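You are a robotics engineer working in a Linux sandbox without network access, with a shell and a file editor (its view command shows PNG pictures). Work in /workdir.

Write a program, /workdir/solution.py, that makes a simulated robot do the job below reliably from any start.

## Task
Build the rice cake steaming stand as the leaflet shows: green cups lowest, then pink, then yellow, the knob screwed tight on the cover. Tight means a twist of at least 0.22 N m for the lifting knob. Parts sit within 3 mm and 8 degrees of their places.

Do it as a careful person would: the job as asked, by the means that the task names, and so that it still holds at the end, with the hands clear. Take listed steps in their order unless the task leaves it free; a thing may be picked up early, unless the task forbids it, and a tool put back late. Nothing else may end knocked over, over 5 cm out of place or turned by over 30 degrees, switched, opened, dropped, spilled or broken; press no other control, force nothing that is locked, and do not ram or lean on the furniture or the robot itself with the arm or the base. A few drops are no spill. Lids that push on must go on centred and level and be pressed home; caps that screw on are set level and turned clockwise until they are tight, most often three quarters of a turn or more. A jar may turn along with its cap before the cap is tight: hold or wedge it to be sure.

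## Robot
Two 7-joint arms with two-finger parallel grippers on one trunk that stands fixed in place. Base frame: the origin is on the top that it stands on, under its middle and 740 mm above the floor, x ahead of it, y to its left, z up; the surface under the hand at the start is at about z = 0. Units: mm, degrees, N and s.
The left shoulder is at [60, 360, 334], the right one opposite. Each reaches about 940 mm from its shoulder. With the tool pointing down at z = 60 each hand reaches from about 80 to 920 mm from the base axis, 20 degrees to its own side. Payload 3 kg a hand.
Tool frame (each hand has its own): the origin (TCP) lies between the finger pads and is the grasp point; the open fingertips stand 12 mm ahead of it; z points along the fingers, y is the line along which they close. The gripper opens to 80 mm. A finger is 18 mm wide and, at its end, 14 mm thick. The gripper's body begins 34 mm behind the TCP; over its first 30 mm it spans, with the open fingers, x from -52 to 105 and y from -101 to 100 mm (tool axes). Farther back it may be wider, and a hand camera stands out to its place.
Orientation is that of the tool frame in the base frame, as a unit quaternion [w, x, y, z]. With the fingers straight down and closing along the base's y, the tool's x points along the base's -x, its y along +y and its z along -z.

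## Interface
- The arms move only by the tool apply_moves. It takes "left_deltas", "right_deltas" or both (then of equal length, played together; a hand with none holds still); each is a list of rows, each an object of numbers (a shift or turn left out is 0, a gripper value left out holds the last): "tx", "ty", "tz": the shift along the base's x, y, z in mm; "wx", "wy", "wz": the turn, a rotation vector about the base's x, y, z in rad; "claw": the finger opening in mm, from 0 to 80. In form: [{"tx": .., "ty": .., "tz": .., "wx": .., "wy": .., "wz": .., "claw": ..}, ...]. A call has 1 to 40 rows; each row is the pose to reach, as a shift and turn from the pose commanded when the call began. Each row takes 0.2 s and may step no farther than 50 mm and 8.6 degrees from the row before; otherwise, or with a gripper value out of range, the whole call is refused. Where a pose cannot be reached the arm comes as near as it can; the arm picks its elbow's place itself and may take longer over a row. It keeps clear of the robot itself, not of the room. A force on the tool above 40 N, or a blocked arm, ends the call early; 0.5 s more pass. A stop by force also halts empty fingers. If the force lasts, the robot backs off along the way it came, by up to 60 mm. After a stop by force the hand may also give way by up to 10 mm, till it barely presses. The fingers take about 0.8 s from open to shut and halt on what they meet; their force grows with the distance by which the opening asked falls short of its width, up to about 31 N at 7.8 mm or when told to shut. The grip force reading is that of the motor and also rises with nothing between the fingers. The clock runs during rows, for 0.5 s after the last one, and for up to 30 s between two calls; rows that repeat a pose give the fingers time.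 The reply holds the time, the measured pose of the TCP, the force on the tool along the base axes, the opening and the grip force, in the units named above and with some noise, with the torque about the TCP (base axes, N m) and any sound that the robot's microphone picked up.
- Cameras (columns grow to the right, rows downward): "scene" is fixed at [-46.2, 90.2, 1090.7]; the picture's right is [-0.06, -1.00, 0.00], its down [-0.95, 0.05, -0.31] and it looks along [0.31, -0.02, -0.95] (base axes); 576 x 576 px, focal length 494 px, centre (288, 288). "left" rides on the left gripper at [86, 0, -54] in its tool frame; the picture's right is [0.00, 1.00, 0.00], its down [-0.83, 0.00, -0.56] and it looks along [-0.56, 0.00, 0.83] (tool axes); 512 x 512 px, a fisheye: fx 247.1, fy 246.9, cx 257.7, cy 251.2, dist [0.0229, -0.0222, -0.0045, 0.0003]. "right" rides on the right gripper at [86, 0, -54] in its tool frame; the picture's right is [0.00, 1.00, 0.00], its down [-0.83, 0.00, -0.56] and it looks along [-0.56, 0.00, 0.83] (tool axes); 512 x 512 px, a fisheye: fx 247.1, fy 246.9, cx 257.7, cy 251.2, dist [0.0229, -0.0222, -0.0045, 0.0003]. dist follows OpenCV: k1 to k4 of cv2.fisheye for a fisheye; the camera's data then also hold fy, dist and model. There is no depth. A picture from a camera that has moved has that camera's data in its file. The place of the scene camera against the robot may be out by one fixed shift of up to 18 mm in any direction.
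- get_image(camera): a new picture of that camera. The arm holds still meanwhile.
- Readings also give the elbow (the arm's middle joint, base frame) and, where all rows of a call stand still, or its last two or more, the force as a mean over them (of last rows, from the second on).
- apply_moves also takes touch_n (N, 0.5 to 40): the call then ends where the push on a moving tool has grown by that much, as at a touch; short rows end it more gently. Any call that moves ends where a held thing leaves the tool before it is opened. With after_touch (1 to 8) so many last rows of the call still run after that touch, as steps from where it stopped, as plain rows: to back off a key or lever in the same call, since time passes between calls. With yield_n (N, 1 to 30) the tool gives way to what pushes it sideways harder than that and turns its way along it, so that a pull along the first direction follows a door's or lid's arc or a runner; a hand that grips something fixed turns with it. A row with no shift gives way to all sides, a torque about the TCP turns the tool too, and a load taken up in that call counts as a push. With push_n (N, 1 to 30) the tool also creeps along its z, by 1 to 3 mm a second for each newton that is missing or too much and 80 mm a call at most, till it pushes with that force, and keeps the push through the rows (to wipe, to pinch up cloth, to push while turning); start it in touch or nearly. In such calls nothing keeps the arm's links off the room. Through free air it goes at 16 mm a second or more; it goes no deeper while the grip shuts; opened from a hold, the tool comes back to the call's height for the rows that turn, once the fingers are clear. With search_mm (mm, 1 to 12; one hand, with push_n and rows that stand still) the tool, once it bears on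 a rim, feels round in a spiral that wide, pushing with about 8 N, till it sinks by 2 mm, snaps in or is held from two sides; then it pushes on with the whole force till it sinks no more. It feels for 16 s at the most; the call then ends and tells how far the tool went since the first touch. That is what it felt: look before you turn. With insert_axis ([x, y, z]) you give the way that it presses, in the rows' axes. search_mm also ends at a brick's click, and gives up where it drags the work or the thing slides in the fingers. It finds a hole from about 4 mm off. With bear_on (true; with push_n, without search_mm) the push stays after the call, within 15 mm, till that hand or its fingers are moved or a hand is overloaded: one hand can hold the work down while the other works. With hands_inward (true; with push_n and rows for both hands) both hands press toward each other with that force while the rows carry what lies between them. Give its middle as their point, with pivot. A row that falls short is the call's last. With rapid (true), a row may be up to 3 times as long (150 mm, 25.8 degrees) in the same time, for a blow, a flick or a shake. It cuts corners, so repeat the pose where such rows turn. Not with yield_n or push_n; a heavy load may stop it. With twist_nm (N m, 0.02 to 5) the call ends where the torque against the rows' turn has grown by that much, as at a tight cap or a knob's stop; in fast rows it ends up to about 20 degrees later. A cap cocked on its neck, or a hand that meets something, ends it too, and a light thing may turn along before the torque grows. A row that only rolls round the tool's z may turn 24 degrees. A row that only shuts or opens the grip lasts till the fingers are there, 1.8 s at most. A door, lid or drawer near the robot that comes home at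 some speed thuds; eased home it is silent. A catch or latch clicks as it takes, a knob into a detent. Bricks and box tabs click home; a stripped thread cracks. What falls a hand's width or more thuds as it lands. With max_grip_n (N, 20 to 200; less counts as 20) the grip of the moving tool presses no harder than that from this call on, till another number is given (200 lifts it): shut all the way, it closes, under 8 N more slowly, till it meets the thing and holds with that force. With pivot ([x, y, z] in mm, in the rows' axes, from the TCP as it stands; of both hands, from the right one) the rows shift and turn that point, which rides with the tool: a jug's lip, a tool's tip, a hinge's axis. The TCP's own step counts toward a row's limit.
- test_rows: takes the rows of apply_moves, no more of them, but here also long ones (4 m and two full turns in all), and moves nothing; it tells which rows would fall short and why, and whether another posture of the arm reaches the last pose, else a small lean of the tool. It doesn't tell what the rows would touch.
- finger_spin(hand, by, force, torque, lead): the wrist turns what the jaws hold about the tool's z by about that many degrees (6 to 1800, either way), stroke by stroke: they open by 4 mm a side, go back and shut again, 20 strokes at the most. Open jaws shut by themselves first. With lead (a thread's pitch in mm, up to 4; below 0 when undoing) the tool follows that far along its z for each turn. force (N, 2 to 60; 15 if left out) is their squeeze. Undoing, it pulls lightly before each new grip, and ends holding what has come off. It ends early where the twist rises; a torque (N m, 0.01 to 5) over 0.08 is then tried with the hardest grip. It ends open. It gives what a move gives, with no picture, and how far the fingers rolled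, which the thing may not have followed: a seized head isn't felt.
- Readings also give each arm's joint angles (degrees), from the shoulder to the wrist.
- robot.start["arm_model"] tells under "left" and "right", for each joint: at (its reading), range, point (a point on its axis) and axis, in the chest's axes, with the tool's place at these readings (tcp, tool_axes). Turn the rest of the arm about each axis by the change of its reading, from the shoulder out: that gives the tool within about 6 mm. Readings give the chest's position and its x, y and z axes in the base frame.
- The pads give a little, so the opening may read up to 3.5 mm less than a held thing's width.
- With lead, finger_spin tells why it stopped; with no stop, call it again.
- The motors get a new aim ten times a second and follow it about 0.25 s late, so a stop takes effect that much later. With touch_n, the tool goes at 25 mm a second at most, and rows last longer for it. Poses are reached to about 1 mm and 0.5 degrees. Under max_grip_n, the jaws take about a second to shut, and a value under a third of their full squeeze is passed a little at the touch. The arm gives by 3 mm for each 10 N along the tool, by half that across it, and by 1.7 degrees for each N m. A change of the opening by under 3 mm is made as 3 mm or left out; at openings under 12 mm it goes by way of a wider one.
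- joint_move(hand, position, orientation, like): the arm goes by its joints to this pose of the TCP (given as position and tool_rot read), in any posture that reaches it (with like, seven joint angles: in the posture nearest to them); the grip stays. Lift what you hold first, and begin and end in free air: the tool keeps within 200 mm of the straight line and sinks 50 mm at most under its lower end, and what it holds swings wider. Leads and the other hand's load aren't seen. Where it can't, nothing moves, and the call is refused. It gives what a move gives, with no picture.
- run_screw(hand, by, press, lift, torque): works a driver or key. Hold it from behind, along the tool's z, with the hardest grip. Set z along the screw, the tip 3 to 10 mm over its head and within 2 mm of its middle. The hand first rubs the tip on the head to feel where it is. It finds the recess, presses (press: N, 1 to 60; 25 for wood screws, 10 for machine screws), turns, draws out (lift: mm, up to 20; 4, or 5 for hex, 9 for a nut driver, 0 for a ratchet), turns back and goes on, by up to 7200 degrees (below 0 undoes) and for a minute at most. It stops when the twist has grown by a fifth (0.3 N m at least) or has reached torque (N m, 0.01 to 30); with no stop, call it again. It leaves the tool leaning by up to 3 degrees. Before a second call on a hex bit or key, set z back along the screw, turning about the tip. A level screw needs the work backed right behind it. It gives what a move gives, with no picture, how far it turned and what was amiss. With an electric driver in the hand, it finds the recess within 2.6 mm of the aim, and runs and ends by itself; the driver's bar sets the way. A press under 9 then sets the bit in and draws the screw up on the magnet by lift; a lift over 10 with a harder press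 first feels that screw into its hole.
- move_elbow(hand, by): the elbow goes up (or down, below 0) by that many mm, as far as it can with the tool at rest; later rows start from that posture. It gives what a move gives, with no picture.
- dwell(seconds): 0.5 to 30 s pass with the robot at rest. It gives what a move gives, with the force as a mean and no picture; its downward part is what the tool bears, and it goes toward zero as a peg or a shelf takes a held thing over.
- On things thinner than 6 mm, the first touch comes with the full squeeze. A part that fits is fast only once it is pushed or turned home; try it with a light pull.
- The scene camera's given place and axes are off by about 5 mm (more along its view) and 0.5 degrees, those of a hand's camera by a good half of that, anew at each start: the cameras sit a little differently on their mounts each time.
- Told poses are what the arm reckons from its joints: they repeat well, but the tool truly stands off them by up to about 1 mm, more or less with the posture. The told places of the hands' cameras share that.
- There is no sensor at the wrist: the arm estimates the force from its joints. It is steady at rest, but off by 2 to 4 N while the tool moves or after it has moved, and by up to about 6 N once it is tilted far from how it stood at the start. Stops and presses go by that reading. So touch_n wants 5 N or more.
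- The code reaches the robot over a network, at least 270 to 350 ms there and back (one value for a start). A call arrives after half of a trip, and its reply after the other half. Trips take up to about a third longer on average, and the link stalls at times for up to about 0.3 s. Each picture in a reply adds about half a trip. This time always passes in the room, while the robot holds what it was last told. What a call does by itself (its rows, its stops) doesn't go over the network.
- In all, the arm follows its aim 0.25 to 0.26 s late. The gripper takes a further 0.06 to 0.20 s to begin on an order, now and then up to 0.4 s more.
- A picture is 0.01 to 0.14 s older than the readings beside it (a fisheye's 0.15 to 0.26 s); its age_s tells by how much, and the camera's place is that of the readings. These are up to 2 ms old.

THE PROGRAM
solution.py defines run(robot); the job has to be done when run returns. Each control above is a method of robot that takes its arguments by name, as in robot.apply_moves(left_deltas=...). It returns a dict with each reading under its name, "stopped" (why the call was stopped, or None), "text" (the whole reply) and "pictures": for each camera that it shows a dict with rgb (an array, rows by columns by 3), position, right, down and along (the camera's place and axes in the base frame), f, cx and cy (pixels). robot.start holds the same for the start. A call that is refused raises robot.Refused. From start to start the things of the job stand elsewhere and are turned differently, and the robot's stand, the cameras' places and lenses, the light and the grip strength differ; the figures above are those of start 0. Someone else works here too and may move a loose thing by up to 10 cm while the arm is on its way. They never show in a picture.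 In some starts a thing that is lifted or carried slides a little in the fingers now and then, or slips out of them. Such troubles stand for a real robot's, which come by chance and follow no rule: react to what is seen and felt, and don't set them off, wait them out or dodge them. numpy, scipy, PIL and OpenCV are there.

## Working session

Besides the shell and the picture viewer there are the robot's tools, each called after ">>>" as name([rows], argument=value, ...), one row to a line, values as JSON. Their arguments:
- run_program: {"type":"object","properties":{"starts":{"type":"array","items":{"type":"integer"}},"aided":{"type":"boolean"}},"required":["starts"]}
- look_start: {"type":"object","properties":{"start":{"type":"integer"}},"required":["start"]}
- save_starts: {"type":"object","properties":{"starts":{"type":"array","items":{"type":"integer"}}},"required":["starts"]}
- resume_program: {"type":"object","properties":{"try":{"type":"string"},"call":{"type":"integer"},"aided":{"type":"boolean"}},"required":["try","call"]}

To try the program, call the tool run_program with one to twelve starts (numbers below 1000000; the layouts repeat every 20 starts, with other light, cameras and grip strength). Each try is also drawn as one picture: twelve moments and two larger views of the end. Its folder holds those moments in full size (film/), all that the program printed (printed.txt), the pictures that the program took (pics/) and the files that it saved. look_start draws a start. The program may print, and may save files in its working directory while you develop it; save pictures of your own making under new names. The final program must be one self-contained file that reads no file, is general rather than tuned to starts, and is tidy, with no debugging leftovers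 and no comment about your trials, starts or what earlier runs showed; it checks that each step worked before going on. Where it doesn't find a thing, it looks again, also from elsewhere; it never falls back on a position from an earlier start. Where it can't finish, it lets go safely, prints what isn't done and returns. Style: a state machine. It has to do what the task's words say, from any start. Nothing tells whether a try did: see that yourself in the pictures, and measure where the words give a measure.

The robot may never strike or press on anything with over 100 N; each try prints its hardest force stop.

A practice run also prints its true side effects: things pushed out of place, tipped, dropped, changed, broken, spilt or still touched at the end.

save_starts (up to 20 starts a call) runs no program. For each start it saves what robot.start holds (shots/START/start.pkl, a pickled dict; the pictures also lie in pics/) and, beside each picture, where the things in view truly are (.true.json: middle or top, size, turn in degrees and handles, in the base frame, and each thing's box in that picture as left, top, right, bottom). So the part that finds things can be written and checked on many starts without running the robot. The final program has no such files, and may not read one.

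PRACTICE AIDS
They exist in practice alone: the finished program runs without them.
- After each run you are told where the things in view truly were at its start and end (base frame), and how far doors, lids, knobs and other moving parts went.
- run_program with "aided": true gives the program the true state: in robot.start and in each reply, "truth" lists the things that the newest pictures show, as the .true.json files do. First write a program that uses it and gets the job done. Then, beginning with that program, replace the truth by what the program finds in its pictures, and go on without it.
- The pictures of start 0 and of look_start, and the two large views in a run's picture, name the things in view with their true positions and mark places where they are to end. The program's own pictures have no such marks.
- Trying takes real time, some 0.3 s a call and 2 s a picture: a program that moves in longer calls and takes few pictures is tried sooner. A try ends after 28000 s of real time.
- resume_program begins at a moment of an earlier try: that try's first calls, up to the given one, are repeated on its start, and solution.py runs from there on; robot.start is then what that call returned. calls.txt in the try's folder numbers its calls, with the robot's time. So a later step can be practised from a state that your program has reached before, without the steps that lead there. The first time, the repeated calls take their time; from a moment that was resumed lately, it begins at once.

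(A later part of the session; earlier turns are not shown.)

```bash
cd /workdir/dev; ls -la . src; wc -l src/*; cat build.py; cat harness.py
```

```text
.:
total 208
drwxr-xr-x 3 agent agent  4096 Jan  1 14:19 .
drwxr-xr-x 7 agent agent  4096 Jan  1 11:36 ..
-rw-r--r-- 1 agent agent   289 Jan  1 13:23 build.py
-rw-r--r-- 1 agent agent  2335 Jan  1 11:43 cam.py
-rw-r--r-- 1 agent agent   428 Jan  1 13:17 data.py
-rw-r--r-- 1 agent agent  4595 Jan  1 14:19 harness.py
-rw-r--r-- 1 agent agent  1911 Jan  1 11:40 ik.py
-rw-r--r-- 1 agent agent   790 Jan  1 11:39 kin.py
-rw-r--r-- 1 agent agent  1494 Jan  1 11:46 m1.py
-rw-r--r-- 1 agent agent  1830 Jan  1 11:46 m2.py
-rw-r--r-- 1 agent agent  2057 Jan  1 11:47 m3.py
-rw-r--r-- 1 agent agent   761 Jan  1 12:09 m4.py
-rw-r--r-- 1 agent agent  4732 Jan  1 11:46 meas.py
-rw-r--r-- 1 agent agent  4263 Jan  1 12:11 mini.py
-rw-r--r-- 1 agent agent   678 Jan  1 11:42 mont.py
-rw-r--r-- 1 agent agent  1194 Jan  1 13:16 mosaic.py
-rw-r--r-- 1 agent agent 73154 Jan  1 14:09 sol.py
drwxr-xr-x 2 agent agent  4096 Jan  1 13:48 src
-rw-r--r-- 1 agent agent   689 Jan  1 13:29 t_c.py
-rw-r--r-- 1 agent agent   423 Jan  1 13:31 t_c2.py
-rw-r--r-- 1 agent agent  1004 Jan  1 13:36 t_c3.py
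-rw-r--r-- 1 agent agent   633 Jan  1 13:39 t_c4.py
-rw-r--r-- 1 agent agent   765 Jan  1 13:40 t_c5.py
-rw-r--r-- 1 agent agent   926 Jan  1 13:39 t_cal.py
-rw-r--r-- 1 agent agent   719 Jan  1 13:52 t_dbg.py
-rw-r--r-- 1 agent agent  1258 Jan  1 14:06 t_dbg2.py
-rw-r--r-- 1 agent agent  1172 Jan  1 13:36 t_find.py
-rw-r--r-- 1 agent agent   840 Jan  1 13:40 t_find2.py
-rw-r--r-- 1 agent agent   829 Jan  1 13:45 t_k.py
-rw-r--r-- 1 agent agent   828 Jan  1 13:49 t_lay.py
-rw-r--r-- 1 agent agent  2533 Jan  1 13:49 t_plan.py
-rw-r--r-- 1 agent agent  1401 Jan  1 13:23 tv.py

src:
total 96
drwxr-xr-x 2 agent agent  4096 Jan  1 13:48 .
drwxr-xr-x 3 agent agent  4096 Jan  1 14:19 ..
-rw-r--r-- 1 agent agent  6073 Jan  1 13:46 10_base.py
-rw-r--r-- 1 agent agent  3401 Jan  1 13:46 20_arm.py
-rw-r--r-- 1 agent agent  5129 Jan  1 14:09 30_room.py
-rw-r--r-- 1 agent agent 16440 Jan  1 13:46 40_vision.py
-rw-r--r-- 1 agent agent  7942 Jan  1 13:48 45_find.py
-rw-r--r-- 1 agent agent 10538 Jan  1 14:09 50_hand.py
-rw-r--r-- 1 agent agent  5721 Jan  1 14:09 55_grasps.py
-rw-r--r-- 1 agent agent 17910 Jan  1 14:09 60_job.py
  178 src/10_base.py
   72 src/20_arm.py
   96 src/30_room.py
  339 src/40_vision.py
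  162 src/45_find.py
  230 src/50_hand.py
  104 src/55_grasps.py
  377 src/60_job.py
 1558 total
import glob,sys
src=''.join(open(f).read() for f in sorted(glob.glob('/workdir/dev/src/*.py')))
open('/workdir/dev/sol.py','w').write(src.rstrip()+'\n')
extra=''.join(open(f).read() for f in sys.argv[2:])
if len(sys.argv)>1: open('/workdir/solution.py','w').write(src.rstrip()+'\n'+extra)

# ======== dev harness ========
import pickle as _pk, time as _time, os as _os, glob as _glob, traceback as _tb
def _desc(p): return f'{p.name} {np.round(p.pose.p,1).tolist()} t{p.pose.tilt:.1f} y{wrap(p.pose.yaw,90):.1f}'
def _log(*a,**k):
    with open('log.txt','a') as f: _print(*a,file=f,**k)
class _Robot:
    def __init__(s,r): s.r=r; s.n=0; s.start=r.start; s.Refused=r.Refused; s.job=None; s.state=''
    def __getattr__(s,k):
        f=getattr(s.r,k)
        def g(**a):
            s.n+=1
            try: rep=f(**a)
            except s.r.Refused as e:
                _log(s.n,k,'REFUSED',e,{x:np.round(v,1).tolist() if isinstance(v,list) and not isinstance(v[0],dict) else '' for x,v in a.items()}); raise
            if k=='get_image':
                _log(s.n,'look',a['camera'])
                with open('looks.pkl','ab') as o: _pk.dump((s.n,s.state,a['camera'],_pk.dumps(s.job),rep.get('truth')),o)
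            elif 'clock' in rep:
                h=a.get('hand') or ('left' if 'left_deltas' in a else 'right')
                ex=[l[:150] for l in rep['text'].split('\n') if l.strip() and not l.startswith(('clock','left_','right_','chest','left joints','right joints','truth'))]
                last={x:round(v,2) for x,v in a[h+'_deltas'][-1].items() if abs(v)>.005 or x=='claw'} if h+'_deltas' in a else (np.round(a['like']).astype(int).tolist() if 'like' in a else a)
                _log(s.n,f"{rep['clock']:.0f}s",k[:5],h[0],last,'->',list(rep[h+'_position']),np.round(rep[h+'_joint angles']).astype(int).tolist(),'g',rep[h+'_finger_gap'],'F',list(rep[h+'_wrist_force']),'T',rep[h+'_wrist_torque'][2],*ex)
            return rep
        return g
Hand.__getstate__=lambda s:{k:({x:y for x,y in v.items() if x not in('pictures','arm_model','truth')} if k=='readings' else v) for k,v in s.__dict__.items() if k!='robot'}
_mark=mark
def _wrap(name):
    f=getattr(Job,name)
    def g(self):
        r=self.hands['left'].robot; r.state=name
        _log(f'--- {name} @{r.n} step {len(self.stack)}')
        with open('states.pkl','ab') as o: _pk.dump((r.n,name,self.hands['left'].readings['clock'],_pk.dumps(self)),o)
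        t=_time.process_time()
        try: return f(self)
        except Setback as e:
            _log('!!! setback',e); raise
        finally:
            dt=_time.process_time()-t
            if dt>1.5: _log(f'    cpu {dt:.1f}')
            if name=='calibrate': _log('   ',*[f'{np.round(h.camera.mount.p,1)} {np.round(turn_of(h.camera.mount.R),2)}' for h in self.hands.values()],_desc(self.stack[0]) if self.stack else '')
            if name=='survey': _log('   ',*map(_desc,self.parts),sep=' | ')
            if name in('inspect','approach'): _log('   ',_desc(self.part))
            if name=='carry' and self.hand.load: _log('    load',_desc(self.hand.load),'rod',_desc(self.stack[0]),'top',_desc([p for p in self.stack if p.kind in FLAT][-1]))
            if name=='release': _log('   ',_desc(self.stack[-1]))
    g.__name__=name; setattr(Job,name,g)
for _n in 'clear orient calibrate survey choose inspect approach grasp carry seat thread release put_aside screw tighten review finish recover give_up'.split():
    if hasattr(Job,_n): _wrap(_n)
def _stream(f):
    with open(f,'rb') as o:
        while True:
            try: yield _pk.load(o)
            except EOFError: return
_print=print
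def print(*a,**k):
    if k or not str(a[0]).startswith('The '): _print(*a,**k)
def _mark_logged(part,views,others):
    import sys
    m=_mark(part,views,others); c=sys._getframe(1).f_code.co_name
    if c not in('rated',): _log(f'    mark[{c}] {m:.2f} {_desc(part)}')
    return m
mark=_mark_logged
def run(robot):
    import sys,types
    mod=types.ModuleType('sol'); mod.__dict__.update(globals()); sys.modules['sol']=mod
    for c in (Job,Hand,Camera,Pose,Part,Room,Reach): c.__module__='sol'
    r=_Robot(robot); t0=_time.time()
    if robot.start['clock']>0:
        src,name=open('/workdir/dev/resume.txt').read().split()[:2]
        n,_,_,blob=[x for x in _stream(f'/workdir/runs/{src}/states.pkl') if x[1]==name and abs(x[2]-robot.start['clock'])<3][-1]
        job=_pk.loads(blob); readings=dict(job.hands['left'].readings); readings.update(robot.start); r.n=n
        for h in job.hands.values(): h.robot=r; h.readings=readings
        state=getattr(job,name)
    else:
        job=Job(r); state=job.clear
    r.job=job
    try: job.run(state)
    except Exception: _print(_tb.format_exc()[-1500:])
    _print(f'calls {r.n} clock {job.hand.readings["clock"]} real {_time.time()-t0:.0f} cpu {_time.process_time():.0f} step {len(job.stack)}')
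```

```bash
cd /workdir/dev; cat src/10_base.py src/20_arm.py src/30_room.py
```

```text
"""Builds the rice cake steaming stand: three tiers of cups on a square rod, cover and knob.

Lengths are in mm, angles in degrees, forces in N; poses are in the robot's base frame.
"""
import itertools
from dataclasses import dataclass, replace
from functools import cached_property

import cv2
import numpy as np
from scipy.sparse.csgraph import shortest_path
from scipy.spatial.transform import Rotation

# ---------------------------------------------------------------- the kit and the bench

COLOURS = ('green', 'pink', 'yellow')           # from the lowest tier up
PLATES = ('tier', 'cover')
FLAT = ('base', *PLATES)
LEAFLET = [('base', ''), *(sort for colour in COLOURS for sort in [('tier', '')] + [('cup', colour)] * 4),
           ('cover', ''), ('knob', '')]
SOLIDS = {                                      # cylinders along a part: radius, from, to
    'base': ((60.5, 0, 7), (13.4, 7, 22), (6, 22, 174.5), (3, 174.5, 183.5)),
    'tier': ((73.9, 0, 3), (10.9, 3, 44)),
    'cover': ((73.8, 0, 3), (10.9, 3, 22)),
    'cup': ((16, 0, 12), (22.2, 12, 30)),
    'knob': ((8, 0, 11), (16.2, 11, 25)),
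}
HEIGHT = {kind: solids[-1][2] for kind, solids in SOLIDS.items()}
WIDTH = {kind: max(solid[0] for solid in solids) for kind, solids in SOLIDS.items()}
COLLAR, PLATE, CUP_FOOT = 22, 3, 12
ROD_HALF, ROD_CHAMFER, BORE_HALF, SEAT_RADIUS = 5.0, 3.0, 5.45, 17.2
SEATS = np.array([[x, y, 0] for x, y in ((1, 1), (-1, 1), (-1, -1), (1, -1))]) * 48 / np.sqrt(2)
BOARD_TOP, BOARD_HALF = 14.0, np.array([161.0, 413.0])
UP = np.array([0.0, 0.0, 1.0])


# ---------------------------------------------------------------- geometry

def norm(v):
    return np.sqrt((v * v).sum(-1))


def unit(v):
    return v / (norm(v)[..., None] + 1e-12)


def turn(vector):
    """The rotation by a rotation vector in degrees."""
    return cv2.Rodrigues(np.radians(np.asarray(vector, float)))[0]


def turn_of(R):
    """The rotation vector of a rotation, in degrees."""
    return Rotation.from_matrix(R).as_rotvec(degrees=True)


def about_z(angle):
    c, s = np.cos(np.radians(angle)), np.sin(np.radians(angle))
    o = np.zeros_like(c)
    return np.stack([c, -s, o, s, c, o, o, o, o + 1], -1).reshape(np.shape(c) + (3, 3))


def about_y(angle):
    c, s = np.cos(np.radians(angle)), np.sin(np.radians(angle))
    o = np.zeros_like(c)
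    return np.stack([c, o, s, o, o + 1, o, -s, o, c], -1).reshape(np.shape(c) + (3, 3))


def swing(a, b):
    """The shortest rotation that takes the direction a to b."""
    axis = np.cross(a, b)
    return turn(unit(axis) * np.degrees(np.arctan2(norm(axis), a @ b)))


def bearing(v):
    return np.degrees(np.arctan2(v[1], v[0]))


def wrap(angle, period=360):
    return (angle + period / 2) % period - period / 2


def spokes(count):
    """Level unit vectors, evenly spread."""
    a = (np.arange(count) + 0.5) * 2 * np.pi / count
    return np.c_[np.cos(a), np.sin(a), 0 * a]


@dataclass(eq=False)
class Pose:
    p: np.ndarray
    R: np.ndarray

    def __matmul__(self, other):
        return Pose(self.p + self.R @ other.p, self.R @ other.R)

    def __add__(self, shift):
        return Pose(self.p + shift, self.R)

    def inverse(self):
        return Pose(-self.p @ self.R, self.R.T)

    def place(self, points):
        return self.p + points @ self.R.T

    def local(self, points):
        return (points - self.p) @ self.R

    @property
    def axis(self):
        return self.R[:, 2]

    @property
    def tilt(self):
        return np.degrees(np.arccos(np.clip(self.R[2, 2], -1, 1)))

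    @property
    def yaw(self):
        return bearing((swing(self.axis, UP) @ self.R)[:, 0])


def level(x, y, z, yaw=0.0):
    return Pose(np.array([x, y, z], float), about_z(yaw))


@dataclass(eq=False)
class Part:
    """A piece of the kit; its pose has the origin under its middle and z along its axis."""
    kind: str
    pose: Pose
    colour: str = ''
    checked: bool = False       # whether it is certain which way up it lies

    @property
    def sort(self):
        return self.kind, self.colour

    @property
    def name(self):
        return f'{self.colour} {self.kind}'.strip()

    @property
    def middle(self):
        return self.pose.p + self.pose.axis * HEIGHT[self.kind] / 2

    def skin(self, spacing):
        """Points on the part's surface, in its own axes."""
        rings = []
        for radius, low, high in SOLIDS[self.kind]:
            radii = np.arange(radius, 0, -1.5 * spacing) if radius > 20 else [radius]
            heights = np.linspace(low, high, 2 + int((high - low) / spacing))
            for r, z in {*((radius, z) for z in heights), *((r, high) for r in radii)}:
                rings.append(r * spokes(max(6, int(6.3 * r / spacing))) + z * UP)
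        return np.concatenate(rings)

    def underside(self):
        """The height of its lowest point."""
        slope = np.sin(np.radians(self.pose.tilt))
        return min(self.pose.p[2] + z * self.pose.axis[2] - radius * slope
                   for radius, *ends in SOLIDS[self.kind] for z in ends)

    def hides(self, points, eye, margin=0.0, own=False):
        """Tells for each point whether the part lies between it and the eye. Points of its own
        are not hidden by the cylinder that they belong to."""
        start = self.pose.local(points)
        way = self.pose.local(eye) - start
        rise = np.where(np.abs(way[:, 2]) < 1e-6, 1e-6, way[:, 2])
        nearest = -(start[:, :2] * way[:, :2]).sum(1) / ((way[:, :2] ** 2).sum(1) + 1e-9)
        hidden = np.zeros(len(points), bool)
        for radius, low, high in SOLIDS[self.kind]:
            a, b = (low - margin - start[:, 2]) / rise, (high + margin - start[:, 2]) / rise
            a, b = np.maximum(np.minimum(a, b), 0), np.minimum(np.maximum(a, b), 1)
            at = start[:, :2] + np.clip(nearest, a, b)[:, None] * way[:, :2]
            within = (norm(start[:, :2]) < radius + 0.1) & (np.abs(2 * start[:, 2] - low - high) < high - low + 0.2)
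            hidden |= (a < b) & (norm(at) < radius + margin) & ~(own & within)
        return hidden


# ---------------------------------------------------------------- the arms

SIDE = {'left': 1, 'right': -1}
SHOULDER = {hand: np.array([60.0, 360.0 * side, 334.0]) for hand, side in SIDE.items()}
MIRROR = {'left': np.array([-1, 1, -1, 1, -1, 1, -1.0]), 'right': np.ones(7)}
LIMITS = np.array([[-164, 164], [-99, 99], [-164, 164], [6, 174], [-164, 164], [-33, 179],
                   [-209, 119.0]])
CAMERA_AT = np.array([86, 0, -54.0])            # in the tool's axes
CAMERA_LOOKS = unit(np.array([-0.56, 0, 0.83]))
BODY = np.array([                               # boxes in the tool's axes: two opposite corners
    [[-19, -102, -62], [19, 102, -34]], [[-31, -103, -126], [31, 103, -62]],
    [[-53, -22, -86], [-25, 22, -43]], [[76, -14, -78], [104, 14, -46]],
    [[25, -10, -102], [85, 10, -64]]], float)
FINGER = np.array([[[-9, 0, -4], [9, 16, 12]], [[-10, 0, -16], [10, 21, -4]],
                   [[-10.5, 0, -34], [10.5, 26.5, -16]]], float)
CORNERS = np.array(list(itertools.product((0, 1), repeat=3)))


def tool_axes(heading, lean=0.0):
    """Fingers down, then leant forward along the heading, which lowers the camera."""
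    return about_z(heading) @ about_y(-lean) @ np.diag([-1.0, 1, -1])


def finger_boxes(gap):
    one = FINGER + [0, gap / 2, 0]
    return np.concatenate([one, np.sort(one * [1, -1, 1], axis=1)])


def corners(boxes):
    return boxes[:, CORNERS, [0, 1, 2]]


def forward(hand, joints):
    """The tool's position and axes, the elbow and the wrist for rows of joint angles."""
    q = np.moveaxis(np.asarray(joints, float) * MIRROR[hand], -1, 0)
    R = about_z(q[0]) @ about_y(q[1]) @ about_z(q[2])
    elbow = SHOULDER[hand] + R @ [82.5, 0, 316]
    R = R @ about_y(q[3])
    wrist = elbow + R @ [-82.5, 0, 384]
    R = R @ about_z(q[4]) @ about_y(q[5])
    return wrist + R @ [-88, 0, 207], R @ about_z(q[6]), elbow, wrist


def inverse(hand, pose):
    """All postures that reach a pose, over a grid of angles of the last joint."""
    q7 = np.arange(LIMITS[6, 0] + 1, LIMITS[6, 1], 1.0) * MIRROR[hand][6]
    R6 = pose.R @ about_z(-q7)
    reach = np.einsum('nji,nj->ni', R6, SHOULDER[hand] - pose.p + R6 @ [-88, 0, 207])
    upper, lower = np.hypot(82.5, 316), np.hypot(82.5, 384)
    with np.errstate(invalid='ignore'):
        q4 = np.degrees(np.arccos((norm(reach) ** 2 - upper ** 2 - lower ** 2) / (2 * upper * lower))
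                        + np.arctan2(82.5, 316) + np.arctan2(82.5, 384))
        back = about_y(-q4) @ [-82.5, 0, -316] + [82.5, 0, -384]
        spread = np.arccos(back[:, 2] / np.hypot(reach[:, 0], reach[:, 2]))
    found = []
    for wrist_way, shoulder_way in itertools.product((1, -1), repeat=2):
        q6 = np.degrees(np.arctan2(-reach[:, 0], reach[:, 2]) + wrist_way * spread)
        q5 = bearing(back.T) - bearing(np.einsum('nij,nj->in', about_y(q6), reach))
        R3 = R6 @ about_y(-q6) @ about_z(-q5) @ about_y(-q4)
        q1 = bearing(shoulder_way * R3[:, :, 2].T)
        q2 = shoulder_way * np.degrees(np.arccos(np.clip(R3[:, 2, 2], -1, 1)))
        q3 = bearing(shoulder_way * (R3[:, 2] * [-1, 1, 1]).T)
        found.append(np.c_[wrap(np.c_[q1, q2, q3, q4, q5, q6]), q7] * MIRROR[hand])
    found = np.concatenate(found)
    return found[slack(found) > 0]


def slack(joints):
    """How far the nearest joint is from its limit."""
    return np.minimum(joints - LIMITS[:, 0], LIMITS[:, 1] - joints).min(-1)


# ---------------------------------------------------------------- the room

class Room:
    """The furniture, placed by the wooden board, and the distance that an arm keeps from it."""

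    def __init__(self, board, tripod, doubt=0.0):
        self.board, self.tripod, self.doubt = np.asarray(board, float), tripod, doubt
        x, y = self.board
        slope = np.linspace([x + 172, 0, 0], [x + 322, 0, 262], 22)
        self.leaflet = (slope[:, None] + np.linspace([0, y - 492, 0], [0, y - 64, 0], 30)).reshape(-1, 3)
        self.posts = [(x + 245, y + side * (760 - doubt), 90, 520) for side in (1, -1)]     # x, y, radius, top
        self.posts += [(0, 0, 55, 2000), (55, 0, 40, 120), (*tripod[:2], 60, 2000)]
        self.walls = x + 360, y - 865 + doubt, y + 865 - doubt

    def floor(self, points, margin=0.0):
        on_board = (np.abs(points[..., :2] - self.board) < BOARD_HALF + margin).all(-1)
        return BOARD_TOP * on_board

    def free_of_walls(self, points):
        """The distance of points from the walls and from the things that stand like posts."""
        x, y, z = np.moveaxis(points, -1, 0)
        gaps = [np.maximum(self.walls[0] - x, z - 300), y - self.walls[1], self.walls[2] - y]
        gaps += [np.maximum(np.hypot(x - px, y - py) - radius, z - top) for px, py, radius, top in self.posts]
        return np.min(gaps, axis=0)


def box_distance(points, boxes):
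    beyond = np.maximum(boxes[:, None, 0] - points, points - boxes[:, None, 1])
    return (norm(np.maximum(beyond, 0)) + np.minimum(beyond.max(-1), 0)).min(initial=1e3)


def cylinder_distance(points, radius, low, high):
    aside, beyond = norm(points[:, :2]) - radius, np.maximum(low - points[:, 2], points[:, 2] - high)
    return (np.hypot(np.maximum(aside, 0), np.maximum(beyond, 0))
            + np.minimum(np.maximum(aside, beyond), 0)).min(initial=1e3)


def links(hand, joints):
    """Balls that fill an arm from its shoulder to its gripper: centres and radii."""
    tcp, R, elbow, wrist = forward(hand, joints)
    chain = [np.broadcast_to(SHOULDER[hand], tcp.shape), elbow, wrist, tcp - R[..., 2] * 207,
             tcp - R[..., 2] * 150]
    centres = [a + (b - a) * share for a, b, count in zip(chain, chain[1:], (4, 6, 2, 1))
               for share in np.arange(1, count + 1) / count]
    return np.stack(centres, -2), np.array([80.0] * 4 + [75, 70, 70, 75, 75, 70] + [60, 55, 52])


class Obstacles:
    """All that one arm and its load have to keep clear of."""

    def __init__(self, room, parts, other_hand, other_joints, gap, load=None):
        self.room, self.load = room, load
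        self.boxes = np.concatenate([BODY, finger_boxes(gap)])
        self.points = np.concatenate([room.leaflet] + [x.pose.place(x.skin(7)) for x in parts])
        self.hull = corners(self.boxes).reshape(-1, 3)
        self.load_hull = load.pose.place(load.skin(15)) if load else np.zeros((0, 3))
        columns = [(s[0], s[1], z) for s in SHOULDER.values() for z in np.arange(0, 340, 40)]
        self.columns = np.array(columns), np.interp(np.array(columns)[:, 2], (0, 80, 160, 280), (72, 66, 64, 95))
        centres, radii = links(other_hand, other_joints)
        tcp, R = forward(other_hand, other_joints)[:2]
        gripper = Pose(tcp, R).place(np.array([[0, -65, -60], [0, 65, -60], [0, 0, -30], [60, 0, -70]]))
        self.other = np.r_[centres, gripper], np.r_[radii, [62.0] * 4]

    def for_tool(self, tool, load_too=True):
        """The clearance of the gripper and of what it holds from things, the bench aside."""
        near = tool.local(self.points[norm(self.points - tool.p) < 240])
        gap = min(box_distance(near, self.boxes), cylinder_distance(near, 52, -260, -100))
        hull = self.hull
        if self.load and load_too:
            local = self.load.pose.local(near)
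            gap = min(gap, *(cylinder_distance(local, *solid) for solid in SOLIDS[self.load.kind]))
            hull = np.r_[hull, self.load_hull]
        hull = tool.place(hull)
        for centres, radii in (self.columns, self.other):
            gap = min(gap, (norm(hull[:, None] - centres) - radii).min())
        return min(gap, self.room.free_of_walls(hull).min())

    def over_bench(self, tool):
        """The gripper's height over the table or the board."""
        hull = tool.place(self.hull)
        return (hull[:, 2] - self.room.floor(hull, 6)).min()

    def lowest(self, tool):
        return tool.place(np.r_[self.hull, self.load_hull])[:, 2].min()

    def for_arm(self, hand, joints):
        """The clearance of the arm's links, for rows of joint angles."""
        centres, radii = links(hand, joints)
        gaps = np.minimum(self.room.free_of_walls(centres), centres[..., 2] - 30)
        tall = self.points[self.points[:, 2] > 60][::4]
        gaps = np.minimum(gaps, norm(centres[..., None, :] - tall).min(-1))
        gaps = np.minimum(gaps, (norm(centres[..., None, :] - self.other[0]) - self.other[1]).min(-1))
        own = (norm(centres[..., 9:, None, :] - self.columns[0]) - self.columns[1]).min(-1)
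        return np.minimum((gaps - radii).min(-1), (own - radii[9:]).min(-1))
```

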